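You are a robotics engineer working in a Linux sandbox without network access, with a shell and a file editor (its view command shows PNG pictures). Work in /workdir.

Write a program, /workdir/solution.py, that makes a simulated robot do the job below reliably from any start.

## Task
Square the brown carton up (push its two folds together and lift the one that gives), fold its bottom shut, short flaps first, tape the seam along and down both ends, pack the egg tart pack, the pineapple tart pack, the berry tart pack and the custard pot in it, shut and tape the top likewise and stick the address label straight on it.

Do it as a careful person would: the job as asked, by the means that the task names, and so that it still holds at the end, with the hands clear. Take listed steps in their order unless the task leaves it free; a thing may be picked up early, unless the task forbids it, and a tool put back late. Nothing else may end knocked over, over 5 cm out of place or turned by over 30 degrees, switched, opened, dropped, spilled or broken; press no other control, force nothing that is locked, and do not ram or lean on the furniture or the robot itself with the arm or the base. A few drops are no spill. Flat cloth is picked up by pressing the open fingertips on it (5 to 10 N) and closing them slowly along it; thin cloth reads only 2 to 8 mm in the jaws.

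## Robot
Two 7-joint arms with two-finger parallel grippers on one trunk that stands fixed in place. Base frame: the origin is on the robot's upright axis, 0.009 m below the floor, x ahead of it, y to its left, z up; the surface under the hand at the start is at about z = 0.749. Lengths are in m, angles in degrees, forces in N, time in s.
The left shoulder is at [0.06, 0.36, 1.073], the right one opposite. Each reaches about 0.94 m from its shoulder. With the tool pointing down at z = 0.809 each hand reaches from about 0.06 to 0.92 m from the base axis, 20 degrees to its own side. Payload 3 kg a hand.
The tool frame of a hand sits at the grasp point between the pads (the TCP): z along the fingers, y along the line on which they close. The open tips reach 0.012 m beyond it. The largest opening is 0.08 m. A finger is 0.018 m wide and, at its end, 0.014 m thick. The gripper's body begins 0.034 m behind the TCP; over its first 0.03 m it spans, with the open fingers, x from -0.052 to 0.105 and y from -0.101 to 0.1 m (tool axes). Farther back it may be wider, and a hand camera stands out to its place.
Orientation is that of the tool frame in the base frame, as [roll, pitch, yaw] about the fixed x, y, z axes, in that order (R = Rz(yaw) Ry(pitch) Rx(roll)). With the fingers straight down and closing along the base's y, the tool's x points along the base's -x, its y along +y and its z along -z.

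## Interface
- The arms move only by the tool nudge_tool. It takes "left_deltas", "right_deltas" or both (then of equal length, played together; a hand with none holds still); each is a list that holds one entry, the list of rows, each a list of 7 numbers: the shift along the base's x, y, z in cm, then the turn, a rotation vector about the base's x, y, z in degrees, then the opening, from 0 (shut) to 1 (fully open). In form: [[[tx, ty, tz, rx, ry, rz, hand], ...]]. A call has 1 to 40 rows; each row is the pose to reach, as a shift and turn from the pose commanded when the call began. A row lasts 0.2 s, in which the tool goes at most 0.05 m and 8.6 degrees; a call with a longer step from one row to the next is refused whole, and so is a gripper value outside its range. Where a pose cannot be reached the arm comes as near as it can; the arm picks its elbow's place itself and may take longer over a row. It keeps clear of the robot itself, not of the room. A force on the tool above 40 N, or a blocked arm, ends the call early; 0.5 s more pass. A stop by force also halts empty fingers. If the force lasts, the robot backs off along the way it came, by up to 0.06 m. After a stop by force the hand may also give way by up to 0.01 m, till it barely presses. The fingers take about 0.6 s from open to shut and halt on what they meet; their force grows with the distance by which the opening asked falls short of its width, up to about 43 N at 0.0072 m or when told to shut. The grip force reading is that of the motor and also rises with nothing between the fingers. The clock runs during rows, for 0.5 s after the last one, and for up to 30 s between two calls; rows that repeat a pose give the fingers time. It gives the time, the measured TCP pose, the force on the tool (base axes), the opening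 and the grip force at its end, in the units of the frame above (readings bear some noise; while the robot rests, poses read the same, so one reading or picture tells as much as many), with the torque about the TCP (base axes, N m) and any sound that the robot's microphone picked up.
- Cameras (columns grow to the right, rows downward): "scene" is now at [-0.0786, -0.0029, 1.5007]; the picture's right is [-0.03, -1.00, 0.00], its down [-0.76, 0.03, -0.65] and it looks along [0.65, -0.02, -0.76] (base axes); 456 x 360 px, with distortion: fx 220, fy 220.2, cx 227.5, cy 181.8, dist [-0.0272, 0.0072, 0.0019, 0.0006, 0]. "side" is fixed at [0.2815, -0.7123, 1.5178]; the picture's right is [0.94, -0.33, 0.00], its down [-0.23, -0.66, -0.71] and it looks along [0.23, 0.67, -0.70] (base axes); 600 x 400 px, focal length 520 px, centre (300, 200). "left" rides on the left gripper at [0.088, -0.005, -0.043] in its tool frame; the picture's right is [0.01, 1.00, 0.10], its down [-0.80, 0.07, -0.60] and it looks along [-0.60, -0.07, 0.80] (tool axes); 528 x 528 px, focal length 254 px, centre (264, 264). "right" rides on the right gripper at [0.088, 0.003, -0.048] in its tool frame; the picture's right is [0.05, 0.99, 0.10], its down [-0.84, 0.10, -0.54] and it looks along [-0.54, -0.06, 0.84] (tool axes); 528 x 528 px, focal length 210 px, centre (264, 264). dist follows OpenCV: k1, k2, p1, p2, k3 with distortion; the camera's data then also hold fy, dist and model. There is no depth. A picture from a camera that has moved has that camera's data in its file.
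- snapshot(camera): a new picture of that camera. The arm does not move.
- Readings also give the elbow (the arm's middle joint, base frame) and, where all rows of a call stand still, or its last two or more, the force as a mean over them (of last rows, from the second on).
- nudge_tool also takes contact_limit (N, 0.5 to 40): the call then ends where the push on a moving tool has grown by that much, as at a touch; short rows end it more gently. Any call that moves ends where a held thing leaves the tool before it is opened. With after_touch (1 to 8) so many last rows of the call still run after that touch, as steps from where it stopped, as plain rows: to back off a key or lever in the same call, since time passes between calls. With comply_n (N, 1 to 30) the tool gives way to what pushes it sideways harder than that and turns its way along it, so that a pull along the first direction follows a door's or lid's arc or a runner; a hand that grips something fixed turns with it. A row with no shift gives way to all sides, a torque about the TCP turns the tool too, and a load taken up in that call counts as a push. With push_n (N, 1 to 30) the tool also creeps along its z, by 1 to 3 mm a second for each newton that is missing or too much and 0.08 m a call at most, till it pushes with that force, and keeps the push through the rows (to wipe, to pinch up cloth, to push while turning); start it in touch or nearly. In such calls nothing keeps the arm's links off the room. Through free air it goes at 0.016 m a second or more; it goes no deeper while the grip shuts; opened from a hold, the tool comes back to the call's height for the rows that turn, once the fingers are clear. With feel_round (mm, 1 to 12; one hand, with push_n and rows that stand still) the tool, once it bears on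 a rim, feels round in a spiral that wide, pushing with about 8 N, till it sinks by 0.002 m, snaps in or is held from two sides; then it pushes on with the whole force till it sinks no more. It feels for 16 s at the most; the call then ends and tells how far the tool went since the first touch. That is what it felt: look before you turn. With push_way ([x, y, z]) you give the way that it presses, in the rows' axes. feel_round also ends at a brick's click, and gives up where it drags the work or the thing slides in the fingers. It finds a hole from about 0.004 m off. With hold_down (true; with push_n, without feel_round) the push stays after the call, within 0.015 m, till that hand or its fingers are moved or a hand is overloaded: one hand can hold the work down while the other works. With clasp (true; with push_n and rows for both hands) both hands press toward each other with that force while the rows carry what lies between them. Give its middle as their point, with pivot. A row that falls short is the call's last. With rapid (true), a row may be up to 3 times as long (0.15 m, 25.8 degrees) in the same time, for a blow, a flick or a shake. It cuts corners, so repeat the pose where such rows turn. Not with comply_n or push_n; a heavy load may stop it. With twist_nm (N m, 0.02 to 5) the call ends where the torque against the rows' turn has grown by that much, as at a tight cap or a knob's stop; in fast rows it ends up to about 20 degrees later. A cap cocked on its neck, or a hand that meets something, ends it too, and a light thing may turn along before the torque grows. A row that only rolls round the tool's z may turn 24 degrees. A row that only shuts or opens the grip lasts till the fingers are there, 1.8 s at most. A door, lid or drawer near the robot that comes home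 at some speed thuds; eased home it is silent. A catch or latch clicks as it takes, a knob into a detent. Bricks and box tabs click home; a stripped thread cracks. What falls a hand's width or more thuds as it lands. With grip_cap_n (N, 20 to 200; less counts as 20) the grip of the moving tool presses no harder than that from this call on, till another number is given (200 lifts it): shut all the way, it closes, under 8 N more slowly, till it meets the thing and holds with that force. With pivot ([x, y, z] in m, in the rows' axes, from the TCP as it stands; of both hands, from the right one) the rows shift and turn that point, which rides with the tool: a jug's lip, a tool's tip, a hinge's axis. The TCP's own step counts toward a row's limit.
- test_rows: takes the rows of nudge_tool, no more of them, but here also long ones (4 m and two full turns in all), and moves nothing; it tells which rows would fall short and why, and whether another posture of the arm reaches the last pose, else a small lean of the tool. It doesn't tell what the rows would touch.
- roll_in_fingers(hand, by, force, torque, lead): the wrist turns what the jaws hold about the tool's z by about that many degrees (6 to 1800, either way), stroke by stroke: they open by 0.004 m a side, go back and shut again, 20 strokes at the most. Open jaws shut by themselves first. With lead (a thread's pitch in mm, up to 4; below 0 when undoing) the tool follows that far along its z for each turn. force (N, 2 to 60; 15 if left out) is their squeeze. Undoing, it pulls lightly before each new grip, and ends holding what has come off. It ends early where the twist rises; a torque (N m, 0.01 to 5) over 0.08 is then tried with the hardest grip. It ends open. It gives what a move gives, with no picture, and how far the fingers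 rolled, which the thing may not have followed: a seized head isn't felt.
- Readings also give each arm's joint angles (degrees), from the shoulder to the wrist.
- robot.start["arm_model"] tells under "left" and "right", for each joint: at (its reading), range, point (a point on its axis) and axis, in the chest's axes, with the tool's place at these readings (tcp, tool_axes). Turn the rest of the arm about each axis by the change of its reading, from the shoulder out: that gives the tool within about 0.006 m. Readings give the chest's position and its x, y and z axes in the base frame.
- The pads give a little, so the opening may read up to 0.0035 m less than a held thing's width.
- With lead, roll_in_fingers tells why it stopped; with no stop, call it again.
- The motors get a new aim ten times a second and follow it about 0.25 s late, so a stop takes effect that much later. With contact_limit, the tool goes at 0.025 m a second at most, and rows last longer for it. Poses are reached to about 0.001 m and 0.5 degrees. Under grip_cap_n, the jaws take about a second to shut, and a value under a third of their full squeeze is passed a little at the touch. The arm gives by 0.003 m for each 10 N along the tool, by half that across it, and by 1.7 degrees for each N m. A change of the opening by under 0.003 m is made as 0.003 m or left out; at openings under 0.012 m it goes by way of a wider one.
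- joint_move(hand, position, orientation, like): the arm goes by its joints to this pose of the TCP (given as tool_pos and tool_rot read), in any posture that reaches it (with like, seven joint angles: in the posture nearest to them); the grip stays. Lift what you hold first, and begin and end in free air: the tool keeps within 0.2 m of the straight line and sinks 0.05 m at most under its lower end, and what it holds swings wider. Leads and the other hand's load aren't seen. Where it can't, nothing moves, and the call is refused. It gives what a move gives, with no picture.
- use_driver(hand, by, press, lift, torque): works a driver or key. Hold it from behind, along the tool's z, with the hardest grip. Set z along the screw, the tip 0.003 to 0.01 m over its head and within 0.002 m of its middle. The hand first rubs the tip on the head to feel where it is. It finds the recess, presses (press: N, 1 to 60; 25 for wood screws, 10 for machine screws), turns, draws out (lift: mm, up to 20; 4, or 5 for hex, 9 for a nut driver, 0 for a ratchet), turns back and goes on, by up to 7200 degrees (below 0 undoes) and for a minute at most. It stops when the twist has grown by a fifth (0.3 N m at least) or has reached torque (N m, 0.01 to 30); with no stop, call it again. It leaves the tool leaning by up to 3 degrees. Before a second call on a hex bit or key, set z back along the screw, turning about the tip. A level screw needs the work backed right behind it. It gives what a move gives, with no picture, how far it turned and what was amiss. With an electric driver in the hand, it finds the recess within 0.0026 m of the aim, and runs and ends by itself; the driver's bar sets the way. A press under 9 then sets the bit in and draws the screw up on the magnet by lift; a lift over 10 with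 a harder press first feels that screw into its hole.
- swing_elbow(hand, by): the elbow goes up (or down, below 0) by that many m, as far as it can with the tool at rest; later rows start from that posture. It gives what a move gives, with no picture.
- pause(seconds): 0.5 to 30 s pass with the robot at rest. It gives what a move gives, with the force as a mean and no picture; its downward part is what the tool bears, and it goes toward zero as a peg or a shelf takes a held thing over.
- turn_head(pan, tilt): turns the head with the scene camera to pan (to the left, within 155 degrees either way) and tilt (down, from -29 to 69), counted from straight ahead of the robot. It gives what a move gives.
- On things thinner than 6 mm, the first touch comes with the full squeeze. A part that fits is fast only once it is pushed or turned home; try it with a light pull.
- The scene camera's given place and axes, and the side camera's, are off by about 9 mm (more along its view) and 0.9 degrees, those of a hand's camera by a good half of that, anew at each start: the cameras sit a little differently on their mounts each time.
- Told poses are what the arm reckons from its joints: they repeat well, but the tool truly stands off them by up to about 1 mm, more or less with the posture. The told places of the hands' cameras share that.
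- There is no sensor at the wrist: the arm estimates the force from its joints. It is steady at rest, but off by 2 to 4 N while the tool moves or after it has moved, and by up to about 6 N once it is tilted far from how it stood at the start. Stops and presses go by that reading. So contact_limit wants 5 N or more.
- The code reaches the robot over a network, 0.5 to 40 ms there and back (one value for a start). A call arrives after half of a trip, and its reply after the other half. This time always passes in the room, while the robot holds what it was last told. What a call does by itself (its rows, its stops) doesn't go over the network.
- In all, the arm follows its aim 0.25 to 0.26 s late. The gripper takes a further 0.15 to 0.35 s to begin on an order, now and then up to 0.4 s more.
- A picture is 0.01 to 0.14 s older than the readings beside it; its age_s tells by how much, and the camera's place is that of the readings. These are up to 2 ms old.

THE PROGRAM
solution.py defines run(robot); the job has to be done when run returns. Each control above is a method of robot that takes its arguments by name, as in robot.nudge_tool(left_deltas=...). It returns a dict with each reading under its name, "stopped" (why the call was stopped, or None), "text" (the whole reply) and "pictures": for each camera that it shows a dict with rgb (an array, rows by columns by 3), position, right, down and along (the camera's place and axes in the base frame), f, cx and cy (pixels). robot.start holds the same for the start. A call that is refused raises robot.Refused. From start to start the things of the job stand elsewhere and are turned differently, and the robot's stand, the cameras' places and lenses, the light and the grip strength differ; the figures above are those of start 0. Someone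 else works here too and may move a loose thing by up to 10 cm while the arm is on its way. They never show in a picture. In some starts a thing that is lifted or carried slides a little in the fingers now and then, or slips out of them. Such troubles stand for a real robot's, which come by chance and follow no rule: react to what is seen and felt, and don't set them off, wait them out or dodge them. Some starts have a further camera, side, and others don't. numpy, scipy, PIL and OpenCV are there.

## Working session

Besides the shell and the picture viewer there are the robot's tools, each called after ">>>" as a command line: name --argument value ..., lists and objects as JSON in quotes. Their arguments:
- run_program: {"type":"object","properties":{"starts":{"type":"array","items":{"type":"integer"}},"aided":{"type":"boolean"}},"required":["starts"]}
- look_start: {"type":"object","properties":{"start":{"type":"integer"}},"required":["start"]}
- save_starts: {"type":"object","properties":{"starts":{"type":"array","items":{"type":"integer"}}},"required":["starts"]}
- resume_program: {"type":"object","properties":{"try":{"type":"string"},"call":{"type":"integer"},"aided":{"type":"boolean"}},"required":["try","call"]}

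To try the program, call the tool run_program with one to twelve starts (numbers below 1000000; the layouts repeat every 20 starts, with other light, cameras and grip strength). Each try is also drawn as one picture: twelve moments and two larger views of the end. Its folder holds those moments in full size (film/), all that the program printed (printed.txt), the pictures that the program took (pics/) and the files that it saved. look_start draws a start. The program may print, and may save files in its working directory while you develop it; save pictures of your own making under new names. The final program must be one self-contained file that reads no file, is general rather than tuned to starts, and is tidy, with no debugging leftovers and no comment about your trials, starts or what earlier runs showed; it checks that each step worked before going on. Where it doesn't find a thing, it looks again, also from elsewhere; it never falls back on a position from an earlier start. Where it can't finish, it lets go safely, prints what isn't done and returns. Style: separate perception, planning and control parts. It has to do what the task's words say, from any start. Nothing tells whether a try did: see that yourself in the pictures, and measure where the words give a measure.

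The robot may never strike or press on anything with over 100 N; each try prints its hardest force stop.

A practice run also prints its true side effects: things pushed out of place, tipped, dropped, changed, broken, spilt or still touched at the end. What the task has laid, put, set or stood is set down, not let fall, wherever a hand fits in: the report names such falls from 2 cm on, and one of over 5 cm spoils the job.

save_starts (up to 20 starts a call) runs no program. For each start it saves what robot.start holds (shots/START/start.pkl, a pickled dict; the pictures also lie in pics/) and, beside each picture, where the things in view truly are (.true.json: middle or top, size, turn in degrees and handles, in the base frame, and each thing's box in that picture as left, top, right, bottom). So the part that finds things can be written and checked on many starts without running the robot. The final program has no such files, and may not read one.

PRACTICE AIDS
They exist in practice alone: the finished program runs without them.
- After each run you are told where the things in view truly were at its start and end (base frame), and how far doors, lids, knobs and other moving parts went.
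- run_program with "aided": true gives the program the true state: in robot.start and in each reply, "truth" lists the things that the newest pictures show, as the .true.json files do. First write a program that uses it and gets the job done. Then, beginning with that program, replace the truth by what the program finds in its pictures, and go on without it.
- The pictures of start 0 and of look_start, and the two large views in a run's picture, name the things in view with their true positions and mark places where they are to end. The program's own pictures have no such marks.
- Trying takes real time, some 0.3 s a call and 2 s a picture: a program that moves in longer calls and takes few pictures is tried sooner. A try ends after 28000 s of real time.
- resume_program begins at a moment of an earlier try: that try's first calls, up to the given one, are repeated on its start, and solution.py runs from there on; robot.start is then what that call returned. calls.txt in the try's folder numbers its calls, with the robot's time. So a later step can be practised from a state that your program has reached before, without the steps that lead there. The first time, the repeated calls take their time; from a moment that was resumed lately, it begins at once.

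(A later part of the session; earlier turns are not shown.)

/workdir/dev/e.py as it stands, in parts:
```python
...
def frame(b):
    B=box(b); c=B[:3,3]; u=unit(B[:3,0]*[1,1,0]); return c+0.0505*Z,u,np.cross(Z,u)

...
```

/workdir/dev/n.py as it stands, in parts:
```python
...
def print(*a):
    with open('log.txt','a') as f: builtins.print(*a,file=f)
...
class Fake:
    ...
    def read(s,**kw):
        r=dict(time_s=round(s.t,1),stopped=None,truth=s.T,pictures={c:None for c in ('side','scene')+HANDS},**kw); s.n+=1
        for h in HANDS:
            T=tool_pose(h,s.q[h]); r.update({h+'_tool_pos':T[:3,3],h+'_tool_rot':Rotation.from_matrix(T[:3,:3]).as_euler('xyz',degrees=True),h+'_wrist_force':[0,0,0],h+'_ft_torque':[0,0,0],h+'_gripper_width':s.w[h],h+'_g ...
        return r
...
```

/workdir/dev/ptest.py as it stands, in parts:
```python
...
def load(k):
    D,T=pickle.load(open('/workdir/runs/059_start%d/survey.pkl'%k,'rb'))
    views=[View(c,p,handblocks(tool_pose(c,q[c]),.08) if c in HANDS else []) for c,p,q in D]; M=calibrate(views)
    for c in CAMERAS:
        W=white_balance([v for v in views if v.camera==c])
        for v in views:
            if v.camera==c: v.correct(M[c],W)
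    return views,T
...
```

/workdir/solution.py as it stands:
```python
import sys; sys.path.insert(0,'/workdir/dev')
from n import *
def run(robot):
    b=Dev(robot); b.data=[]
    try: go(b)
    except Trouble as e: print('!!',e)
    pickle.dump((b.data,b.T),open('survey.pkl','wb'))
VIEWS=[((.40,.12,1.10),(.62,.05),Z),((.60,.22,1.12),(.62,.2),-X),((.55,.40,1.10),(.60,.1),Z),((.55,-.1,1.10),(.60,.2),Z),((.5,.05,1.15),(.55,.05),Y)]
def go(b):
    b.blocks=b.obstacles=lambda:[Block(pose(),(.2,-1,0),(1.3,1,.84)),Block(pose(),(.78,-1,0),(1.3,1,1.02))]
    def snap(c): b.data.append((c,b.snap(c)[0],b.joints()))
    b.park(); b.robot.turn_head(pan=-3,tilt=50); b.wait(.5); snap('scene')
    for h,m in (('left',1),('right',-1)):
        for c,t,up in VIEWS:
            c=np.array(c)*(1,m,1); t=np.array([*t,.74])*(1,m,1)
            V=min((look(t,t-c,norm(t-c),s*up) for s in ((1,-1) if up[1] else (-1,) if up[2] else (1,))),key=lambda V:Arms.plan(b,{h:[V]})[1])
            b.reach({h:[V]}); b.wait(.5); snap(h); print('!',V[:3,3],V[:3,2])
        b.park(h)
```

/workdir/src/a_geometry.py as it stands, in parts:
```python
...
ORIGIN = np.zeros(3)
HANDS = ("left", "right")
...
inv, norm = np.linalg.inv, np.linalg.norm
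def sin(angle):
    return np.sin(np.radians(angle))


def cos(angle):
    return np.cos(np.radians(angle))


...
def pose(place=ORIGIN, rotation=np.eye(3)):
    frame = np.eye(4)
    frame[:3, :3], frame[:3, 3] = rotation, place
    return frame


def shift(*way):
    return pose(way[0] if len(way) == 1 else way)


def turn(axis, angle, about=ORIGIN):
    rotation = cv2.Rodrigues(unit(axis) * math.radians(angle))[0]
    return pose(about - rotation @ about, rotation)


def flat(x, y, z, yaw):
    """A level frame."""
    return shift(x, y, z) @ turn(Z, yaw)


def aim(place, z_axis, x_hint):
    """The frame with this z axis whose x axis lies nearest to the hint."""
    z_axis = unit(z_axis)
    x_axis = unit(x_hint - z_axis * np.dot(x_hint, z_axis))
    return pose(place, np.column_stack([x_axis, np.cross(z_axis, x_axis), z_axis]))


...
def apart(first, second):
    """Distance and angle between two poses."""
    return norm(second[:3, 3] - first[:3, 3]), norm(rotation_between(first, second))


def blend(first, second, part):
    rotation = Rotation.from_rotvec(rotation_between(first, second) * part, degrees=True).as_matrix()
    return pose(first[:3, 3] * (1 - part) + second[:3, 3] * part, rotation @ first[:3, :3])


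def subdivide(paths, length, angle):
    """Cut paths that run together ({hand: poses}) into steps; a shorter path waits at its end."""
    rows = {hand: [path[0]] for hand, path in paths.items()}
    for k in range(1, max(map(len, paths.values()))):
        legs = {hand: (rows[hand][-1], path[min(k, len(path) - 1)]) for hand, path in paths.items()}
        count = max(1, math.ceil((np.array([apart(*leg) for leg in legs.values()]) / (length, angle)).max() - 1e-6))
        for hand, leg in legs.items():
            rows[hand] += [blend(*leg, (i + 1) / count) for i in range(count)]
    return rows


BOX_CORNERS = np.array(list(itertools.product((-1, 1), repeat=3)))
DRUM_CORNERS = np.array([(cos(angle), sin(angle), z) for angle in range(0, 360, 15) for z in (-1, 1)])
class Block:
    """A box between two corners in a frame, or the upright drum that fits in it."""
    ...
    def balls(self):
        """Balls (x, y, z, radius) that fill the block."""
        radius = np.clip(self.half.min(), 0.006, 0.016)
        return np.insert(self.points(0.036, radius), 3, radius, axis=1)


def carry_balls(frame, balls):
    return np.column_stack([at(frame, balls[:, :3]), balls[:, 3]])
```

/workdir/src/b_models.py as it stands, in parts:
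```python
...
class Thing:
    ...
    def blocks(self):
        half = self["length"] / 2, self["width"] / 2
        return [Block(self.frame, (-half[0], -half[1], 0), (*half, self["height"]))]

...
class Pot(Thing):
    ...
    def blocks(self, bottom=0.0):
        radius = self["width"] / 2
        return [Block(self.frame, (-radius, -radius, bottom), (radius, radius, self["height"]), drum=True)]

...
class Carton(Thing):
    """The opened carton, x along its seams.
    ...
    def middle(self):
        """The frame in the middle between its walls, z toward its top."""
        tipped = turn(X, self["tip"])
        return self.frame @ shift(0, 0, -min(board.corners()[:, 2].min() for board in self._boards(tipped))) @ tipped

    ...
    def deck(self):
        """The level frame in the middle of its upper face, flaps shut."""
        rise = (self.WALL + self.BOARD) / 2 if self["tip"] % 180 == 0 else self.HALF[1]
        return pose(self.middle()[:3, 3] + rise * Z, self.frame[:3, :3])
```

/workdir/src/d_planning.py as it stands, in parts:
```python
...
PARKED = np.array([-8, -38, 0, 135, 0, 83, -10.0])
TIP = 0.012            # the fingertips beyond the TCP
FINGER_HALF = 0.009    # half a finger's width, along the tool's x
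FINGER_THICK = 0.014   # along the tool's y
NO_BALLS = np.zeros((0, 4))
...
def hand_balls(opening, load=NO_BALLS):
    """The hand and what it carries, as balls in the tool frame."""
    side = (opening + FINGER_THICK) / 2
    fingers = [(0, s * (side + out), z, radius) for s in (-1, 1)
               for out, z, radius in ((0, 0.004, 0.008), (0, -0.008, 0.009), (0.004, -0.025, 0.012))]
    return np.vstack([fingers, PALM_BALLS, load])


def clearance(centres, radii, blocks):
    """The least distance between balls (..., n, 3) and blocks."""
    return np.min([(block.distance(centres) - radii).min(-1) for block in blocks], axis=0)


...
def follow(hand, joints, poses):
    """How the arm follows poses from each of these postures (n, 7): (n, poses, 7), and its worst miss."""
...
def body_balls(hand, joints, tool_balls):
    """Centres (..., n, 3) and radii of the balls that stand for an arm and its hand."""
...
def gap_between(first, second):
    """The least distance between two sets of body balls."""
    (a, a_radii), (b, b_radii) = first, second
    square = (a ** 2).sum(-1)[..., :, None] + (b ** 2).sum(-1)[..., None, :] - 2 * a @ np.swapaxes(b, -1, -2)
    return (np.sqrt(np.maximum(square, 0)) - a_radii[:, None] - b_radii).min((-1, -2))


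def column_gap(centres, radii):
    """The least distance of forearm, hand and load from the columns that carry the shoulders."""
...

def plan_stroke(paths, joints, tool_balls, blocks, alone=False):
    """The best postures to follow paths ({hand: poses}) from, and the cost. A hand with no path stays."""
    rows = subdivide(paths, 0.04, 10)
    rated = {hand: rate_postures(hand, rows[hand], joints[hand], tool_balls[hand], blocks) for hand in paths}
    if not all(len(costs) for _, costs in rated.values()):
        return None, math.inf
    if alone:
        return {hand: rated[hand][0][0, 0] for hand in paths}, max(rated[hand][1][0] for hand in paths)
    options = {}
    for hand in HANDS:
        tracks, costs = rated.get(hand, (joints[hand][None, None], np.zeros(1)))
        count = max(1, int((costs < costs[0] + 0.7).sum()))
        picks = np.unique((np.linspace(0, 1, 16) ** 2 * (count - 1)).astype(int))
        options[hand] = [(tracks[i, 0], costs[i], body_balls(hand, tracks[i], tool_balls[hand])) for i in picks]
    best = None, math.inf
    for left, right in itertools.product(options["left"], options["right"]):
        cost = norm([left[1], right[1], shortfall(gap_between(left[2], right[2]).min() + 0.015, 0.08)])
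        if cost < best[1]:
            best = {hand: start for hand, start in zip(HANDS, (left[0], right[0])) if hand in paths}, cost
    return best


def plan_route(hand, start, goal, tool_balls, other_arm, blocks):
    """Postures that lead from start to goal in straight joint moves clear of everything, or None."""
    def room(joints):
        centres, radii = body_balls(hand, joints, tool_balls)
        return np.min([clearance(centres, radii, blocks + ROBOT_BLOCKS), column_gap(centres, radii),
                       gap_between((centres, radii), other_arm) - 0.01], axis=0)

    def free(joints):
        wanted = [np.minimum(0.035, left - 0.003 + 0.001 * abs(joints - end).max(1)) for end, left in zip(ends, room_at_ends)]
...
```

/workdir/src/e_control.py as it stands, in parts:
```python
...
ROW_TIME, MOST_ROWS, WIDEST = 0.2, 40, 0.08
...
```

```bash
cd /workdir && head -5 runs/013_start*/log.txt | cut -c1-220; for r in 040 041 044 056 057 058; do echo "== $r"; tail -n +3 runs/${r}_start4/solution.py | cut -c1-260 | head -22; done; cut -c1-150 runs/040_start4/log.txt | tail -22; cut -c1-150 runs/055_start4/log.txt | tail -32
```

```text
sq t 7.0 FL [-0.9 23.8  3.6] FR [  1.9 -22.6   3.8] kw=178 lw=2 rw=2 ([0.449, 0.073, 0.744], -92.0, 0)
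dz t 8.6 FL [-1.5 21.3  3.9] FR [  0.  -19.9   1.6] kw=171.3 lw=8.7 rw=8.7 ([0.449, 0.072, 0.744], -92.0, 0)
90 t 13.9 FL [-0.8 -2.   1.1] FR [ 0.2 -4.2  2.2] kw=88.1 lw=91.9 rw=91.9 ([0.446, -0.03, 0.755], -92.0, 6)
(95, 0.002) t 15.0 FL [-1.  -1.1 -1.7] FR [ 1.6 -3.8  9.3] kw=82.3 lw=97.7 rw=97.7 ([0.446, -0.031, 0.756], -92.0, 6)
(100, 0.003) t 16.2 FL [ 0.   0.3 -0.9] FR [ 0.  -3.2 13.2] kw=75.9 lw=104.1 rw=104.1 ([0.446, -0.031, 0.758], -92.0, 7)
== 040
def run(robot):
    b=Bot(robot); b.op={'right':0,'left':0.03}
    top=np.array([.541,-.070,.926]); u=unit([cosd(-66.8),sind(-66.8),0]); w=np.cross(Z,u)
    def R(s,h,e,pry=0):
        H=gunpose(top+s*u+h*Z,u,e)@GH; return turn(w,pry,H[:3,3])@H
    L=lambda s,h,lat=0: tool(top+s*u+h*Z+lat*w,-Z,-u)@shift(0,0,-0.012)
    def go(*ps,v=.03):
        b.go('right',[R(*p) for p in ps],v=v,hold=1); gs(b,np.round(ps[-1],3),top,u)
    go((.145,-.048,80))
    go((.1365,-.048,80,4))
    go((.1365,-.03,80,5.5),(.1365,-.006,80,7))
    arc=lambda s0,h0,r,A,E,P:[(s0+r*cosd(a),h0+r*sind(a),e,p) for a,e,p in zip(A,E,P)]
    go(*arc(.118,-.006,.0175,(15,30,45,60,75,90),[80]*6,(7,6.5,5.5,4,2,0))); go((.07,.011,85))
    b.go('left',[shift(0,0,.07)@b.cmd['left'],shift(0.15,.3,.25)@b.cmd['left']]); gs(b,'left off',top,u)
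    go((.0,.011,70),(-.06,.011,50),(-.10,.011,25,1),v=.06); G(b)
    b.go('left',[L(.04,.2,.08),L(.04,.02)]); b.go('left',L(.04,-.005),v=.03); G(b)
    go((-.118,.0115,20,1.5),*arc(-.118,-.006,.0175,(105,120,135,150,165,180),(18,16,14,12,12,12),(1.5,1,.5,0,-.5,-1))); go((-.134,-.03,12,-1)); go((-.134,-.05,12,-1)); G(b)
    for e in (45,52,58): go((-.136,-.05,e),v=.08)
    go((-.17,-.03,50),(-.15,.1,50),v=.1); b.snap('scene')
== 041
def run(robot):
    b=Bot(robot); b.op={'right':0,'left':0.03}
    top=np.array([.541,-.070,.926]); u=unit([cosd(-66.8),sind(-66.8),0]); w=np.cross(Z,u)
    def R(s,h,e,pry=0):
        H=gunpose(top+s*u+h*Z,u,e)@GH; return turn(w,pry,H[:3,3])@H
    def go(*ps,v=.03):
        b.go('right',[R(*p) for p in ps],v=v,hold=1); gs(b,np.round(ps[-1],3),top,u,'left')
    b.go('left',[shift(0,0,.07)@b.cmd['left'],shift(0.1,.2,.2)@b.cmd['left']])
    V=look(top-.14*u-.04*Z,-w+0.45*u-0.5*Z,0.2)
    b.op['left']=.08
    enter(b,'left',[shift(0,0,.1)@V,V]); b.go('left',V); gs(b,'view',top,u,'left'); G(b)
    go((-.136,-.05,35),v=.08); G(b)
    go((-.146,-.05,35)); 
    go((-.146,-.07,35)); 
    go((-.146,-.09,35)); 
    for s,e in ((-.146,45),(-.146,55),(-.148,65),(-.152,75)): go((s,-.09,e),v=.08); G(b)
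    go((-.2,-.07,45),v=.08)
== 044
def run(robot):
    b=Bot(robot); b.op={'right':0,'left':0.08}
    H=pose([.499,-.312,.771])@turn(Z,2)@GH
    W,m=kin.best('right',[shift(0,0,.3)@H,H],np.array(b.last['right_joint angles'])); jpath(b,'right',W[0])
    b.go('right',shift(0,0,.03)@H); b.go('right',shift(0,0,-.003)@H,v=.03,contact_limit=6); b.say('down'); b.grip(right=.06); b.go('right',shift(0,0,.25)@H); b.say('up','side'); print(b.T['red tape gun'])
    c=np.array([0.822,-0.248,0.817]); a=np.array([cosd(-17),sind(-17),0]); n=np.cross(Z,a)
    for d,dist in ((a*.6-Z,.2),(a-.8*Z,.17),(n+.3*a-.8*Z,.17)):
        V=look(c-.03*a,d,dist); b.go('right',V); b.say('look','right')
    for k,t in b.T.items():
        if 'label' in k: print(t)
    b.go('right',shift(-.1,0,.15)@V)
== 056
def run(robot):
    try: go(Dev(robot))
    except Trouble as e: print('!!',e)
def go(b):
    C=flat(.502,-.072,b.zt,-61); TOP=C@shift(0,0,.106); b.opening['right']=0; b.T={}
    b.nudge('right',.15*Z+.05*Y); b.nudge('left',.05*Z); b.extra=[Block(C,(-.124,-.084,0),(.124,.084,.106))]
    GH=shift(-.048,-.018,.001)@turn(Y,-28)@aim(ORIGIN,-Z,X); b.load['right']=carry_balls(inv(GH),Block(pose(),(-.153,-.062,-.028),(.153,.062,.028)).balls()); b.park()
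    for V in (look(at(TOP,-.12,0,-.04),TOP[:3,0]-.5*TOP[:3,1]-.6*Z,.2),look(at(TOP,0,0,0),-Z+.1*X,.2)):
        b.reach({'left':[V]}); b.snap('left')
    b.snap('side')
== 057
def run(robot):
    try: go(Dev(robot))
    except Trouble as e: print('!!',e)
def go(b):
    C=flat(.502,-.072,b.zt,-61); TOP=C@shift(0,0,.106); b.opening['right']=0; b.T={}
    b.nudge('right',-.08*Z); b.nudge('left',.03*Z); b.extra=[Block(C,(-.124,-.084,0),(.124,.084,.106))]
    GH=shift(-.048,-.018,.001)@turn(Y,-28)@aim(ORIGIN,-Z,X); b.load['right']=carry_balls(inv(GH),Block(pose(),(-.153,-.062,-.028),(.153,.062,.028)).balls()); b.park()
    for V in (look(at(TOP,-.12,0,-.04),TOP[:3,0]-.5*TOP[:3,1]-.6*Z,.2),look(at(TOP,0,0,0),-Z+.1*X,.2)):
        b.reach({'left':[V]}); b.snap('left')
    b.snap('side')
== 058
def run(robot):
    try: go(Dev(robot))
    except Trouble as e: print('!!',e)
def go(b):
    C=flat(.502,-.072,b.zt,-61); TOP=C@shift(0,0,.106); b.opening['right']=0; b.T={}
    b.extra=[Block(C,(-.124,-.084,0),(.124,.084,.106))]; b.snap('scene')
    for t,d in ((at(TOP,-.12,0,-.03),TOP[:3,0]-Z),(at(TOP,0,0,0),-Z-.3*X)):
        V=min((look(t,d,.22,up) for up in (Z,-Z,X,-X,Y,-Y)),key=lambda V:Arms.plan(b,{'left':[V]})[1]+shortfall(path_clearance([V],hand_balls(.02),b.blocks()),.03))
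        b.reach({'left':[V]}); b.snap('left')
    b.snap('side')
[ 0.136 -0.006 80.     7.   ] L [-4.3  4.2 24.6] R [ 2.3 -5.9 -1.5] tq [-0.46  0.07  0.1 ] w 0.0237 20.2 dev [-0.  3.  0.] [90.3, 90.3] [0.465, -0.102
   ! {'heard': 'rip'}
[ 0.118  0.012 80.     0.   ] L [-4.   3.5 24.3] R [ 2.1 -3.   1.7] tq [0.03 0.36 0.09] w 0.0225 20.3 dev [2. 0. 0.] [90.3, 90.3] [0.465, -0.102, 0.87
   ! {'heard': 'rip'}
[ 0.07   0.011 85.   ] L [-3.5  3.4 23.8] R [ 0.7 -3.6  5.3] tq [0.24 0.23 0.23] w 0.022 19.8 dev [ 2. -1.  0.] [90.4, 90.4] [0.465, -0.102, 0.873] -6
left off L [-1.8  1.2  2.7] R [-1.  -2.4  5.7] tq [0.4  0.11 0.13] w 0.022 19.5 dev [ 2. -1.  0.] [90.3, 90.4] [0.465, -0.103, 0.873] -67.0
   ! {'heard': 'rip, rip, rip, rip'}
[-0.1    0.011 25.     1.   ] L [-0.4  1.4  1.7] R [ 2.8 -2.9  3.5] tq [-0.31  0.33  0.17] w 0.0225 19.9 dev [2. 0. 1.] [90.3, 90.4] [0.465, -0.103, 0
   gap 0.072 [-63.   5.  68. 101.  -1.  76. -59.] [108.  22. -44. 117. -85.  56.  66.]
   gap 0.018 [  2.  44.  52.  93. -39.  62.  -2.] [108.  22. -44. 117. -85.  56.  66.]
   ! {'heard': 'rip'}
[-0.136 -0.006 12.    -1.   ] L [-4.8  5.3 25.8] R [ 1.5 -1.8 -0.5] tq [0.49 0.63 0.09] w 0.022 20.4 dev [ 2. -1.  0.] [90.4, 90.4] [0.465, -0.103, 0.
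[-0.134 -0.03  12.    -1.   ] L [-4.7  5.2 25.7] R [2.3 0.6 0.9] tq [0.71 0.9  0.21] w 0.022 19.7 dev [ 1. -1.  0.] [90.4, 90.4] [0.465, -0.103, 0.873
   ! {'heard': 'rip'}
[-0.134 -0.05  12.    -1.   ] L [-4.6  5.1 25.7] R [1.  1.5 0.5] tq [0.59 0.86 0.12] w 0.022 20.0 dev [ 1. -1.  0.] [90.4, 90.4] [0.465, -0.103, 0.873
   gap 0.039 [  2.  44.  52.  93. -39.  62.  -2.] [106.  43. -38. 105. -78.  60.  61.]
[-0.136 -0.05  45.   ] L [-4.5  4.8 25.7] R [ 0.2 -3.2 -2.4] tq [0.58 0.43 0.28] w 0.0225 20.5 dev [ 2. -3.  0.] [90.4, 90.4] [0.466, -0.103, 0.873] -
[-0.136 -0.05  52.   ] L [-4.2  4.8 25.6] R [ 0.9 -0.9 -3.3] tq [0.4  0.27 0.09] w 0.0225 20.3 dev [ 3. -3.  1.] [90.4, 90.4] [0.466, -0.103, 0.873] -
   ! {'right hand out of reach, approached as far as the arm can': 'row 2 (row 2: the arm would meet the other arm; short by 0.006 m and 2.0 degrees)'
[-0.136 -0.05  58.   ] L [-4.3  5.1 25.6] R [ 1.4 -0.1 -3.4] tq [ 0.26  0.25 -0.06] w 0.0225 20.0 dev [ 2. -3.  1.] [90.4, 90.4] [0.466, -0.103, 0.873
   ! {'right hand out of reach, approached as far as the arm can': 'row 5 (row 5: the arm would meet the other arm; short by 0.019 m and 0.0 degrees)'
   ! off right [-0.0096  0.022  -0.1133] 1.6973642159294606 [106.9, 15.2, -44.6, 117.0, -82.4, 47.4, 77.0]
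60 t 554.0 (3) FL [ 4.2 -1.2  5.8] FR [-0.1 -1.9  6. ] ktf=57.8 ftf=56.1 ltf=87.8 rtf=87.9 ([0.572, -0.032, 0.794], -61.0, 90)
75 t 555.1 (6) FL [ 0.2 -1.3  9.8] FR [ 0.6 -1.   8.8] ktf=69.6 ftf=70.1 ([0.572, -0.032, 0.794], -61.0, 90)
85 t 556.1 (8) FL [-1.3 -2.5 10.2] FR [1.2 0.4 8.8] ktf=78.5 ftf=79.2 ([0.572, -0.032, 0.794], -61.0, 90)
92 t 557.1 (11) FL [-0.7 -1.1 10. ] FR [ 3.8 -0.3  9.1] ktf=85.1 ftf=86.5 ([0.572, -0.032, 0.794], -61.0, 90)
97 t 558.0 (13) FL [-0.4 -1.5 11. ] FR [1.7 0.2 8.3]  ([0.572, -0.032, 0.794], -61.0, 90)
held t 564.6 (26) FL [-0.7 -1.5 10.9] FR [1.6 0.1 8.2]  ([0.572, -0.032, 0.794], -61.0, 90)
free t 571.9 (35) FL [-1.3  0.6  3.4] FR [ 0.4 -2.  -1.1]  ([0.572, -0.032, 0.794], -61.0, 90)
   plan 0.25 {'r': [74, -49, -89, 161, -108, 38, -107]} 0.0s
   plan 0.27 {'l': [-48, 9, 87, 146, -1, 13, -23]} 0.0s
gable t 592.6 (68) FL [-1.6  1.1 12.2] FR [ 0.7 -1.2 -4.7]  ([0.572, -0.032, 0.794], -61.0, 90)
   plan 0.45 {'r': [-89, 69, 108, 142, -114, 37, 49]} 0.2s
   ! {'heard': 'rip'}
(0.1365, -0.048, 80, 4) t 605.8 (113) FL [-1.7  0.8 12.4] FR [ 2.6 -5.5 -2.8]  ([0.572, -0.032, 0.794], -61.0, 90)
   ! {'heard': 'rip'}
(0.1365, -0.006, 80, 7) t 607.8 (119) FL [-1.5  0.9 12.2] FR [ 3.3 -3.7 -2.8]  ([0.572, -0.032, 0.794], -61.0, 90)
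   ! {'heard': 'rip, rip'}
(0.07, 0.011, 85) t 610.7 (129) FL [-0.6  0.9 10.8] FR [ 1.8 -2.8  5.4]  ([0.572, -0.032, 0.794], -61.0, 90)
   ! {'heard': 'rip, rip, rip, rip'}
top t 620.4 (156) FL [-1.2  0.5  4.3] FR [ 1.1 -0.8  3. ]  ([0.572, -0.032, 0.794], -61.0, 90)
   ! {'heard': 'rip, rip'}
(np.float64(-0.1355), np.float64(-0.005999999999999998), 36, -3) t 626.2 (175) FL [-2.4  0.7  9.5] FR [-0.4  0.8 -1.7]  ([0.573, -0.033, 0.794], -61.0
(-0.134, -0.05, 36, -3) t 628.4 (181) FL [-2.4  1.   9.6] FR [ 1.4  0.4 -3.6]  ([0.573, -0.033, 0.794], -61.0, 90)
46 t 629.7 (186) FL [-2.6  1.8 10.1] FR [-0.6 -1.9 -3.7]  ([0.573, -0.033, 0.794], -61.0, 90)
52 t 630.8 (189) FL [-2.7  1.8 10.3] FR [ 0.1 -0.7 -2. ]  ([0.573, -0.033, 0.794], -61.0, 90)
   ! {'heard': 'snap'}
56 t 631.9 (193) FL [-2.2  0.8  9.2] FR [ 0.1 -1.7 -3.5]  ([0.573, -0.033, 0.794], -61.0, 90)
   ! {'right hand out of reach, appro': 'row 10 (row 10: the arm would meet the other arm; short by 0.009 m and 0.0 degrees)'}
!! a move was cut short (out of reach)
```

```bash
cd /workdir && git init -q . 2>/dev/null; printf 'runs/\nshots/\npics/\nv/\nstart0/\n__pycache__/\n' > .gitignore; git add -A >/dev/null 2>&1; git commit -qm base 2>&1 | tail -1
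mv src/e_control.py src/f_control.py
cat > src/e_strokes.py <<'E'
# ======================================================================================
# Planning: the strokes of the hands
#
# A stage is {hand: pose}; a hand that it doesn't name waits. A stroke is {section: stages}.
# ======================================================================================

END = {"left": -1, "right": 1}    # at which end of the carton's x axis each hand works


def tips(place, pointing, camera_side):
    """The tool's pose with its fingertips at a place."""
    return aim(np.array(place, float), pointing, camera_side) @ shift(0, 0, -TIP)


def both(pose_at_end, *arguments):
    return {hand: pose_at_end(end, *arguments) for hand, end in END.items()}


def solo(hand, poses):
    return [{hand: frame} for frame in poses]


def moved(stage, motion):
    return {hand: motion @ frame for hand, frame in stage.items()}


def up(height):
    return shift(0, 0, height)


def whole(stroke):
    return [stage for section in stroke.values() for stage in section]


def squaring(blank, press=0.005):
    """One hand bears against the -x fold; the other lifts the +x fold and bends the creases past square."""
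    holder, lifter = HANDS if blank.frame[1, 0] < 0 else HANDS[::-1]

    def on_folds(angle, gap=0.0):
        swell = np.interp(angle, (0, 90), (0, 0.004))
        gap += swell + np.interp(angle, (15, 40), (-0.008, 0))
        slide, lean = 0.16 * (1 - cos(min(angle, 80))), np.interp(angle, (40, 75, 100), (3, 32, 46))
        radius = 0.16 - np.interp(angle, (90, 103, 140), (0, press, 0))
        low = shift(slide - blank.FOLD - gap, 0, np.interp(lean, (3, 32, 46), (0.003, 0.016, 0.031)))
        high = shift(0.04 + slide + gap + radius * cos(angle), 0, 0.004 + swell + radius * sin(angle))
        return {holder: blank.frame @ low @ turn(Y, -lean) @ tips((-FINGER_HALF, 0, 0), -Z, -X),
                lifter: blank.frame @ high @ turn(Y, np.interp(angle, (10, 90), (-3, -45)))
                @ tips((FINGER_HALF, 0, -0.007), -Z, X)}

    beside, along = on_folds(2, 0.015), blank.frame[:3, 0]
    back = [up(0.003 + press) @ on_folds(angle)[lifter] for angle in (125, 110, 95, 80)]
    return {"near": [moved(beside, up(0.11)), moved(beside, up(0.02)), beside],
            "lift": [on_folds(angle) for angle in (2, 9, 15, 20, 30)],
            "raise": [on_folds(angle) for angle in (45, 60, 70, 80, 85, 90, 95, 100, 103)],
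            "make way": solo(holder, [shift(way) @ on_folds(103)[holder]
                                      for way in (0.01 * Z - 0.015 * along, 0.2 * Z - 0.14 * along)]),
            "bend": solo(lifter, [on_folds(angle)[lifter] for angle in (110, 120, 130, 140)]),
            "leave": solo(lifter, back + [shift(0.03 * along + 0.05 * Z) @ back[-1]])}


def carry_path(carton, goal, lift):
    """The carton on its way to another place and side."""
    steps = max(1, round(abs(goal["tip"] - carton["tip"]) / 10), round(apart(carton.frame, goal.frame)[1] / 10))
    return [carton.but(up(lift) @ blend(carton.frame, goal.frame, part), tip=carton["tip"] * (1 - part) + goal["tip"] * part)
            for part in np.linspace(0, 1, steps + 1)] + [goal]


def along_with(stage, carton, path):
    return [moved(stage, later.middle() @ inv(carton.middle())) for later in path]


def clasping(carton, goal, squeeze=0.005):
    """Both hands press on the end walls and carry the carton; level hands can roll it by a quarter turn."""
    def on_wall(end, gap):
        wall = carton.deck() @ shift(end * (carton.HALF[0] + gap), 0, 0)
        if goal["tip"] == carton["tip"]:
            return wall @ tips((0, 0, -0.025), -Z - 0.05 * end * X, end * X) @ shift(FINGER_HALF, 0, 0)
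        return (wall @ shift(0, -0.02 if carton["tip"] % 180 else -0.04, -0.04) @ turn(X, 45)
                @ tips(ORIGIN, -end * X * cos(8) - Z * sin(8), Z) @ shift(-FINGER_HALF, 0, 0))

    near = [moved(both(on_wall, 0.035), up(0.07)), both(on_wall, 0.015), both(on_wall, 0.006)]
    carry = along_with(both(on_wall, -squeeze), carton, carry_path(carton, goal, 0.018))
    off = [along_with(both(on_wall, gap), carton, [goal])[0] for gap in (0.015, 0.035)]
    return {"near": near, "squeeze": [both(on_wall, -squeeze)], "carry": carry[:-1], "lower": carry[-1:],
            "leave": [off[0], moved(off[1], up(0.07))]}


def tipping(carton, goal):
    """The right hand takes the lying carton by its upper long flap and tips it onto its bottom."""
    pinch = carton.deck() @ tips((0.075, 0.018 - carton.FLAP - carton.WALL / 2, -0.002), Y - X, -Y)
    tip = along_with({"right": pinch}, carton, carry_path(carton, goal, 0.0005))
    return {"near": solo("right", [pinch @ up(-0.08), pinch]), "tip": tip,
            "leave": solo("right", [tip[-1]["right"] @ up(-0.08)])}


def splaying(carton):
    """Both hands bend the long top flaps outward, so that a hand fits between them."""
    def on_flap(end, out, height):
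        return (carton.deck() @ tips((0, -end * out, height), -Z * cos(15) + end * Y * sin(15), -end * Y)
                @ shift(-FINGER_HALF, 0, 0))

    bend = [both(on_flap, 0.0815 + 0.055 * sin(angle) - 0.002 * cos(angle), 0.055 * cos(angle) + 0.002 * (sin(angle) - 1))
            for angle in range(0, 91, 15)]
    return {"near": [both(on_flap, 0.065, 0.14), both(on_flap, 0.065, 0.056)], "bend": bend,
            "leave": bend[:2:-1] + [both(on_flap, 0.11, 0.14)]}


def folding_shorts(carton, angles, camera_sides=(-1, -1)):
    """The inner finger of each hand bends a short flap in, to its angle ({end: angle})."""
    def on_flap(end, out, height):
        return (carton.deck() @ shift(end * out, 0, height) @ turn(Y, 8 * end)
                @ tips((end * WIDEST / 2, 0, 0), -Z, camera_sides[end > 0] * Y))

    def bent(end, least_height):
        angle = angles[end]
        return on_flap(end, 0.1217 - 0.036 * sin(angle) + 0.002 * cos(angle),
                       max(0.036 * cos(angle) + 0.002 * sin(angle) - 0.006, least_height))

    near = [both(on_flap, *spot) for spot in ((0.18, 0.13), (0.155, 0.1), (0.15, 0.055))]
    bend = [both(on_flap, *spot) for spot in ((0.138, 0.055), (0.118, 0.05), (0.104, 0.035), (0.1, 0.01))]
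    return {"near": near, "bend": bend + [both(bent, -0.006), both(bent, -1)], "leave": [bend[-1], near[1], near[0]]}


def on_long_flap(end, carton, angle):
    """Shut fingers behind a long flap: the left hand's at +y, the right hand's at -y."""
    radius, lean = np.interp(angle, (0, 45, 90), (0.08, 0.055, 0.05)), np.interp(angle, (0, 60), (12, 25))
    spot = 0, end * (radius * sin(angle) - 0.0815), radius * cos(angle) - np.interp(angle, (0, 45), (0.017, 0.002))
    tool = tips(spot, -Z * cos(lean) + end * (Y * sin(lean) - X * sin(20)), -end * Y)
    inward = end * Y * cos(max(angle, 0)) - Z * sin(max(angle, 0))
    return carton.deck() @ shift(-inward * (0.002 + abs(inward @ tool[:3, :2]) @ (FINGER_HALF, FINGER_THICK))) @ tool


def folding_longs(carton, behind, catch):
    """Both hands bend the long flaps shut, from an angle behind them.

    With `catch`, the right hand holds both short flaps down until the first long flap lies over them.
    """
    def stages(*angles):
        return [both(on_long_flap, carton, angle) for angle in angles]

    half = stages(*np.linspace(behind, 40, 7))
    above = {hand: frame @ up(-0.07) for hand, frame in half[0].items()}
    stroke = {"near": [above], "half": half}
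    if catch:
        over, *down = (carton.deck() @ tips((s, -0.045, height), -Z, -Y)
                       for s, height in ((0, 0.09), (-0.012, 0.045), (0, 0.02), (0, -0.004)))
        stroke = {"near": [{"left": above["left"], "right": over}] + solo("right", down),
                  "first": solo("left", [stage["left"] for stage in half]) + solo("right", [over]),
                  "half": solo("right", [up(0.03) @ above["right"]] + [stage["right"] for stage in [above] + half])}
    return {**stroke, "bend": stages(60, 75, 85, 92, 97), "leave": stages(50) + [moved(*stages(10), up(0.05))]}


GUN_GRIP = shift(-0.048, -0.018, Gun.MIDDLE + 0.001) @ turn(Y, -28) @ aim(ORIGIN, -Z, X)


def taping(carton, grip=GUN_GRIP):
    """The roller goes up the +x wall, along the seam and down the -x wall while the left hand holds the carton.

    The gun can yield in the jaws, so a few degrees of `pry` keep its roller pressed on.
    """
    def roller(s, height, slope, pry=0):
        tool = aim(np.array([s, 0, height]), -Y, X * cos(slope) - Z * sin(slope)) @ shift(-Gun.ROLLER) @ grip
        return {"right": carton.deck() @ turn(Y, pry, tool[:3, 3]) @ tool}

    def over_edge(s, first, slopes, pries):
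        return [roller(s + 0.0175 * cos(angle), 0.0175 * sin(angle) - 0.006, slope, pry)
                for angle, slope, pry in zip(range(first, first + 91, 15), slopes, pries)]

    def holder(s, side, height, lean=0):
        return {"left": carton.deck() @ tips((s, side, height), -Z * cos(lean) + X * sin(lean), -X)}

    return {"hold": [{**holder(-0.1, 0, 0.1, 22), **roller(0.165, 0.11, 80)}, holder(-0.1, 0, 0.004, 22),
                     holder(-0.1, 0, 0.001), holder(-0.1, 0, -0.005)],
            "near": [roller(0.16, -0.048, 80), roller(0.145, -0.048, 80)],
            "first end": [roller(0.1365, -0.048, 80, 4)] + over_edge(0.118, 0, [80] * 7, (7, 7, 6.5, 5.5, 4, 2, 0)),
            "tack": [roller(0.07, 0.011, 85)],
            "make way": [holder(-0.1, 0, 0.06), holder(-0.1, 0.2, 0.2)],
            "seam": [roller(0, 0.011, 70), roller(-0.06, 0.011, 50), roller(-0.1, 0.011, 34, 1)],
            "come back": [holder(0.03, 0.1, 0.1), holder(0.03, 0.05, 0.015)],
            "hold again": [holder(0.03, 0.05, -0.006)],
            "last end": over_edge(-0.118, 90, np.linspace(30, 24, 7), (1.5, 1.5, 1, 0, -3, -6, -7))
            + [roller(-0.1345, -0.05, 24, -7)],
            "cut": [roller(-0.136, -0.05, slope) for slope in (46, 52, 56, 60, 64)],
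            "leave": [roller(-0.15, -0.05, 45), holder(0.03, 0.05, 0.05), holder(0.05, 0.2, 0.17),
                      roller(-0.17, -0.04, 45), roller(-0.17, 0.06, 45)]}


def viewpoint(place, bearing, height=0.27):
    """A hand that points down, its camera seeing a place from that side."""
    side = turn(Z, bearing)[:3, 0]
    return tips(place + 0.6 * height * side + height * Z, -Z, side)


E
python3 - <<'E'
p='/workdir/src/a_geometry.py'; s=open(p).read()
a=s.index('def subdivide'); b=s.index('BOX_CORNERS =')
s=s[:a]+'''def subdivide(stages, length, angle):
    """Cut stages ({hand: pose}) into short steps: {hand: poses}. A hand that a stage doesn't name waits."""
    rows = {hand: [frame] for stage in stages[::-1] for hand, frame in stage.items()}
    for stage in stages[1:]:
        legs = {hand: (poses[-1], stage.get(hand, poses[-1])) for hand, poses in rows.items()}
        count = max(1, math.ceil((np.array([apart(*leg) for leg in legs.values()]) / (length, angle)).max() - 1e-6))
        for hand, leg in legs.items():
            rows[hand] += [blend(*leg, (i + 1) / count) for i in range(count)]
    return rows


'''+s[b:]
open(p,'w').write(s)
p='/workdir/src/d_planning.py'; s=open(p).read()
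a=s.index('def plan_stroke'); b=s.index('def plan_route')
t=s[a:b].replace('paths ({hand: poses})','stages').replace('A hand with no path stays','A hand that they don\'t name stays').replace('(paths,','(stages,').replace('in paths','in rows')
s=s[:a]+t+s[b:]
s=s.replace("TIP = 0.012 ","WIDEST = 0.08          # the largest opening\nTIP = 0.012 ")
open(p,'w').write(s)
E
cat > dev/src.py <<'E'
import glob, time, os, pickle, sys
for _f in sorted(glob.glob('/workdir/src/*.py')): exec(compile(open(_f).read(),_f,'exec'))
np.set_printoptions(precision=4,suppress=True,linewidth=160)
def truth(k):
    import json; T={}
    for f in sorted(glob.glob('/workdir/shots/%d/pics/*.true.json'%k)):
        for t in json.load(open(f))['things']:
            if 'centre' in t and (t['name'] not in T or t['centre'][2]>T[t['name']]['centre'][2]): T[t['name']]=t
    return T
E
cat > dev/wmap.py <<'E'
from src import *
from multiprocessing import Pool
zt=float(os.environ.get('ZT',.745)); TB=[Block(pose(),(0.2,-1,0),(1.2,1,zt))]
if os.environ.get('LEAF'): TB.append(Block(shift(.77,.057,zt)@turn(Y,25),(0,-.21,0),(.01,.21,.29)))
def F(end,**k): return {end+s:k[s[1]] for s in Carton.SIDES}
gl=carry_balls(inv(GUN_GRIP),Gun().balls())
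def c(st,C,op=.04,load=NO_BALLS):
    return plan_stroke(whole(st),{h:PARKED for h in HANDS},{'left':hand_balls(op),'right':hand_balls(op,load)},TB+C.blocks())[1]
def all_(a):
    x,y,yaw=a; W=flat(x,y,zt,yaw); K=Carton().but(W); U=K.but(tip=-180); S=U.but(**F('bottom',x=90,y=90)); L=S.but(W@shift(0,.05,0),tip=-270); O=S.but(tip=-360); P=O.but(**F('top',x=0,y=-50)); Q=O.but(**F('top',x=90,y=90))
    return [c(clasping(K,U),K),min(c(folding_shorts(U,{-1:150,1:150},cs),S,.08) for cs in ((-1,-1),(1,-1))),c(folding_longs(U,-12,False),S,0),c(taping(S),S,.03,gl),c(clasping(S,L),S),c(tipping(L,O),Q),c(splaying(O),O,.06),
      min(c(folding_shorts(P,{-1:104,1:124},cs),Q,.08) for cs in ((-1,-1),(1,-1))),c(folding_longs(P,-62,True),Q,0),c(taping(Q),Q,.03,gl)]
if __name__=='__main__':
    A=[(x,y,yaw) for yaw in eval(sys.argv[3]) for x in eval(sys.argv[1]) for y in eval(sys.argv[2])]
    print('            r1  sh  lo  tp  r2  up  sp  sh  lo  tp')
    for a,r in zip(A,Pool(2).map(all_,A)): print('%.2f %5.2f %d'%a,' '.join('%3d'%min(999,100*v) for v in r),'*'*(max(r)<.75)+'+'*(max(r)<1))
E
sed -i "s/'\*'\*(max(r)<.75)+'+'\*(max(r)<1)/'*'*int(max(r)<.75)+'+'*int(max(r)<1)/" dev/wmap.py
cd dev && export OMP_NUM_THREADS=1 OPENBLAS_NUM_THREADS=1 && time python3 wmap.py "(.48,.54,.6)" "(-.12,-.05,.02,.08)" "(-55,-65,-75)"
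```

```text
bash: line 399: git: command not found
            r1  sh  lo  tp  r2  up  sp  sh  lo  tp
0.48 -0.12 -55 194  10  19  85 774  14  31  10  69  74 
0.48 -0.05 -55 119  10  19 137 177  26  24  11  49  72 
0.48  0.02 -55 265  14  24 604 446  16  18  28  40 284 
0.48  0.08 -55 308  23  16 999 540  19  26  89  37 785 
0.54 -0.12 -55 139   9  17 999 999  15  18  10  37 219 
0.54 -0.05 -55  65   9  17 193 102  18  16  10  35  69 
0.54  0.02 -55  52   9  15 182  96  19  25  10  34 186 
0.54  0.08 -55  53   9  15 490 170  20  19  11  35 499 
0.60 -0.12 -55 999  10  16 999 999  26  32  11  32 999 
0.60 -0.05 -55 999  10  16 999 999  45  17  11  33 999 
0.60  0.02 -55 999  10  15 999 999 121  18  10  34 168 
0.60  0.08 -55 999  10  21 358 999 924  19  11  35 185 
0.48 -0.12 -65  54   9  24 328  78  20  33  10 131 311 
0.48 -0.05 -65  42   8  23 344  62  29  24  10  66 715 
0.48  0.02 -65  63  17  19 999 111  20  20  15  39 999 
0.48  0.08 -65  89  11  16 999 155  24  27  24  45 999 
0.54 -0.12 -65  41   8  19 999  49  25  24   9  41 999 
0.54 -0.05 -65  16   8  18 999  20  16  20   9  40 181 
0.54  0.02 -65  16   8  16 999  26  21  26   9  37 290 
0.54  0.08 -65  26   8  15 730  28  23  21   9  40 412 
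0.60 -0.12 -65  29   9  18 999 107  24 774  20  42 999 
0.60 -0.05 -65  18   8  16 999  68  20  29   9  38 999 
0.60  0.02 -65  24   8  16 999  78  20  23   9  61 999 
0.60  0.08 -65  29   8  17 999 139  24  23   9  45 350 
0.48 -0.12 -75  15   7  30 999  28 153  29   9 185 514 
0.48 -0.05 -75  19   7  26 484  25 207  21   9  91 693 
0.48  0.02 -75  26   7  18 627  39 135  21   8  43 965 
0.48  0.08 -75  17   8  16 600  57  62  24   8  49 830 
0.54 -0.12 -75  12  17  23 999  13  21  41   8  57 999 
0.54 -0.05 -75  12  10  20 999  15  20  23   8  53 999 
0.54  0.02 -75  14   8  16 533  14  25  26   8  52 725 
0.54  0.08 -75  12   7  15 420  23  41  25   8  55 637 
0.60 -0.12 -75  13  12  23 999  14  18 999   9 188 999 
0.60 -0.05 -75  13   7  17 999  14  22 184  18  76 999 
0.60  0.02 -75  12   7  16 999  13  26  31  10  73 999 
0.60  0.08 -75  17   8  17 999  17  34  29   9  63 999 
real	0m44.436s
user	1m17.840s
sys	0m1.384s
```

```bash
cd /workdir && rm -f .gitignore && cat > dev/tmap.py <<'E'
from wmap import *
def detail(stages,C,tb,hands=HANDS):
    stages=[{h:p for h,p in s.items() if h in hands} for s in stages]; B=TB+C.blocks()
    g,cst=plan_stroke(stages,{h:PARKED for h in HANDS},tb,B)
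    if not g: return 'none'
    rows=subdivide(stages,.04,10); out='%.2f'%cst; bb={}
    for h in g:
        W,miss=follow(h,g[h][None],rows[h]); W=W[0]; bb[h]=body_balls(h,W,tb[h]); m=np.minimum(W-JOINT_LOW,JOINT_HIGH-W); m[:,3]=np.minimum(W[:,3]-35,2*(174-W[:,3])); i,j=np.unravel_index(m.argmin(),m.shape)
        l=clearance(bb[h][0][:,:15],ARM_RADII,B+ROBOT_BLOCKS); cg=column_gap(*bb[h])
        out+=' %s j%d=%d@%d/%d l%d@%d c%d@%d ms%d'%(h[0],j+1,W[i,j],i,len(W),1000*l.min(),l.argmin(),1000*cg.min(),cg.argmin(),1000*miss[0])
        if len(g)==1: out+=str(W[0].round().astype(int).tolist())
    if len(g)==2: gp=gap_between(bb['left'],bb['right']); out+=' gap %d@%d'%(1000*gp.min(),gp.argmin())
    return out
if __name__=='__main__':
  tb={'left':hand_balls(.03),'right':hand_balls(.022,gl)}
  for a in ((.54,-.07,-66),(.54,-.05,-55),(.54,-.05,-45),(.56,-.08,-35),(.58,-.1,-20)):
    S=Carton().but(flat(*a[:2],zt,a[2]),tip=-180,**F('bottom',x=90,y=90)); Q=S.but(tip=0,**F('top',x=90,y=90))
    for C in (S,Q):
        st=taping(C); print(a,detail(whole(st),C,tb,('right',))); print('       ',detail(whole(st),C,tb))
  n=[]
  for k in st: n+=st[k]; print(k,len(subdivide(n,.04,10)['left']),end=', ')
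E
cd dev; export OMP_NUM_THREADS=1 OPENBLAS_NUM_THREADS=1; python3 tmap.py
```

```text
(0.54, -0.07, -66) 2.08 r j7=101@9/59 l-8@43 c30@41 ms0[69, -31, -57, 133, -84, 9, 49]
        39.52 l j4=-9@78/81 l99@51 c212@1 ms55 r j7=101@13/81 l-8@60 c30@58 ms0 gap -97@75
(0.54, -0.07, -66) 0.56 r j5=-146@8/59 l132@43 c30@41 ms0[-84, 71, 108, 139, -117, 44, 52]
        4.61 l j4=26@80/81 l99@51 c201@3 ms2 r j2=84@13/81 l132@60 c30@58 ms0 gap -67@77
(0.54, -0.05, -55) 1.55 r j7=108@1/59 l7@43 c54@41 ms0[90, -8, -82, 107, -135, -22, 109]
        1.94 l j4=47@80/81 l99@51 c184@3 ms0 r j7=108@1/81 l7@60 c54@58 ms0 gap -11@80
(0.54, -0.05, -55) 0.32 r j5=-142@8/59 l113@41 c54@41 ms0[-78, 64, 101, 130, -110, 29, 43]
        0.70 l j4=62@80/81 l99@51 c164@3 ms0 r j5=-142@12/81 l113@58 c54@58 ms0 gap 4@67
(0.54, -0.05, -45) 1.21 r j7=96@50/59 l9@43 c87@43 ms0[104, -53, -78, 123, -74, 18, 13]
        1.32 l j4=60@78/81 l99@51 c142@3 ms0 r j7=96@67/81 l9@60 c87@60 ms0 gap 11@51
(0.54, -0.05, -45) 0.32 r j5=-141@50/59 l72@41 c112@43 ms0[-72, 62, 95, 125, -97, 19, 25]
        0.59 l j2=69@58/81 l99@51 c142@1 ms0 r j5=-141@67/81 l72@58 c112@60 ms0 gap 11@51
(0.56, -0.08, -35) 0.51 r j5=-137@49/59 l76@41 c151@47 ms0[113, -67, -79, 115, -65, 28, -11]
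        0.69 l j4=61@78/81 l99@51 c170@3 ms0 r j5=-137@66/81 l76@58 c151@64 ms0 gap 14@51
(0.56, -0.08, -35) 0.75 r j5=-151@49/59 l76@41 c141@49 ms0[-67, 69, 93, 119, -73, 20, -8]
        0.91 l j4=72@79/81 l99@52 c170@1 ms0 r j5=-151@66/81 l76@58 c141@66 ms0 gap 13@51
(0.58, -0.1, -20) 2.59 r j5=-170@43/59 l110@41 c47@40 ms0[125, -79, -75, 101, -55, 43, -35]
        2.62 l j2=73@61/81 l99@51 c200@3 ms0 r j5=-170@60/81 l110@58 c47@57 ms0 gap 17@67
(0.58, -0.1, -20) 7.39 r j5=-196@43/59 l110@41 c47@40 ms0[-57, 86, 100, 106, -62, 39, -35]
        7.40 l j2=68@53/81 l99@51 c200@1 ms0 r j5=-196@60/81 l110@58 c47@57 ms0 gap 17@67
hold 8, near 13, first end 22, tack 23, make way 32, seam 43, come back 51, hold again 52, last end 61, cut 68, leave 81, 
```

```bash
cd /workdir/dev && cat > /tmp/a.py <<'E'
import sys; sys.path.insert(0,'/workdir/dev')
from tmap import *
tb={'left':hand_balls(.03),'right':hand_balls(.022,gl)}
def f(a):
    S=Carton().but(flat(*a[:2],zt,a[2]),tip=-180,**F('bottom',x=90,y=90)); Q=S.but(tip=0,**F('top',x=90,y=90))
    return [plan_stroke([{'right':s['right']} for s in whole(taping(C)) if 'right' in s],{h:PARKED for h in HANDS},tb,TB+C.blocks(),True)[1] for C in (S,Q)]
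P=[(x,y) for x in (.44,.52,.6) for y in (-.15,-.05,.05)]
print('   ',P)
with Pool(2) as p:
  for yaw in range(-90,121,15):
    print('%4d'%yaw,'  '.join('%3d/%-3d'%tuple(min(999,100*v) for v in r) for r in p.map(f,[(*q,yaw) for q in P])))
E
export OMP_NUM_THREADS=1 OPENBLAS_NUM_THREADS=1; LEAF=1 python3 /tmp/a.py
```

```text
    [(0.44, -0.15), (0.44, -0.05), (0.44, 0.05), (0.52, -0.15), (0.52, -0.05), (0.52, 0.05), (0.6, -0.15), (0.6, -0.05), (0.6, 0.05)]
 -90  91/223  150/490  999/999  155/157  128/289  999/999   88/161  192/432  999/999
 -75  63/188  620/878  943/999   86/224  432/503  385/657   92/38   712/33    44/96 
 -60  53/211  206/608  999/999   31/39   277/68   999/528   42/29    29/29    99/104
 -45 286/315  279/285  535/198   24/41   107/31    77/75    37/75    37/40    26/32 
 -30 511/728  408/424  526/501  160/231   67/95    38/56   117/455   57/194   33/104
 -15 999/999  376/411  332/379  999/999  174/548   74/257  770/999  359/751  200/443
   0 999/999  999/999  247/673  999/999  969/999  476/899  578/568  337/524  482/581
  15 999/999  999/999  898/999  999/999  999/999  517/493  677/555  249/296  999/294
  30 999/991  999/999  999/999  269/254  714/596  465/406  999/56   999/999  999/999
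  45 132/129  357/316  513/443   26/25    96/31   999/999  999/999  999/999  999/999
  60  24/26    24/29   236/30    96/43   999/232  999/999  999/999  999/999  999/999
  75  24/42    32/34   999/999  999/43   999/999  999/999  999/999  999/999  999/999
  90  41/45   125/42   999/999  999/78   999/999  999/999  999/999  999/999  999/999
 105  61/94   999/58   999/999  999/999  999/999  999/999  999/999  999/999  999/999
 120 999/999  999/999  999/999  999/999  999/999  999/999  999/999  999/999  999/999
```

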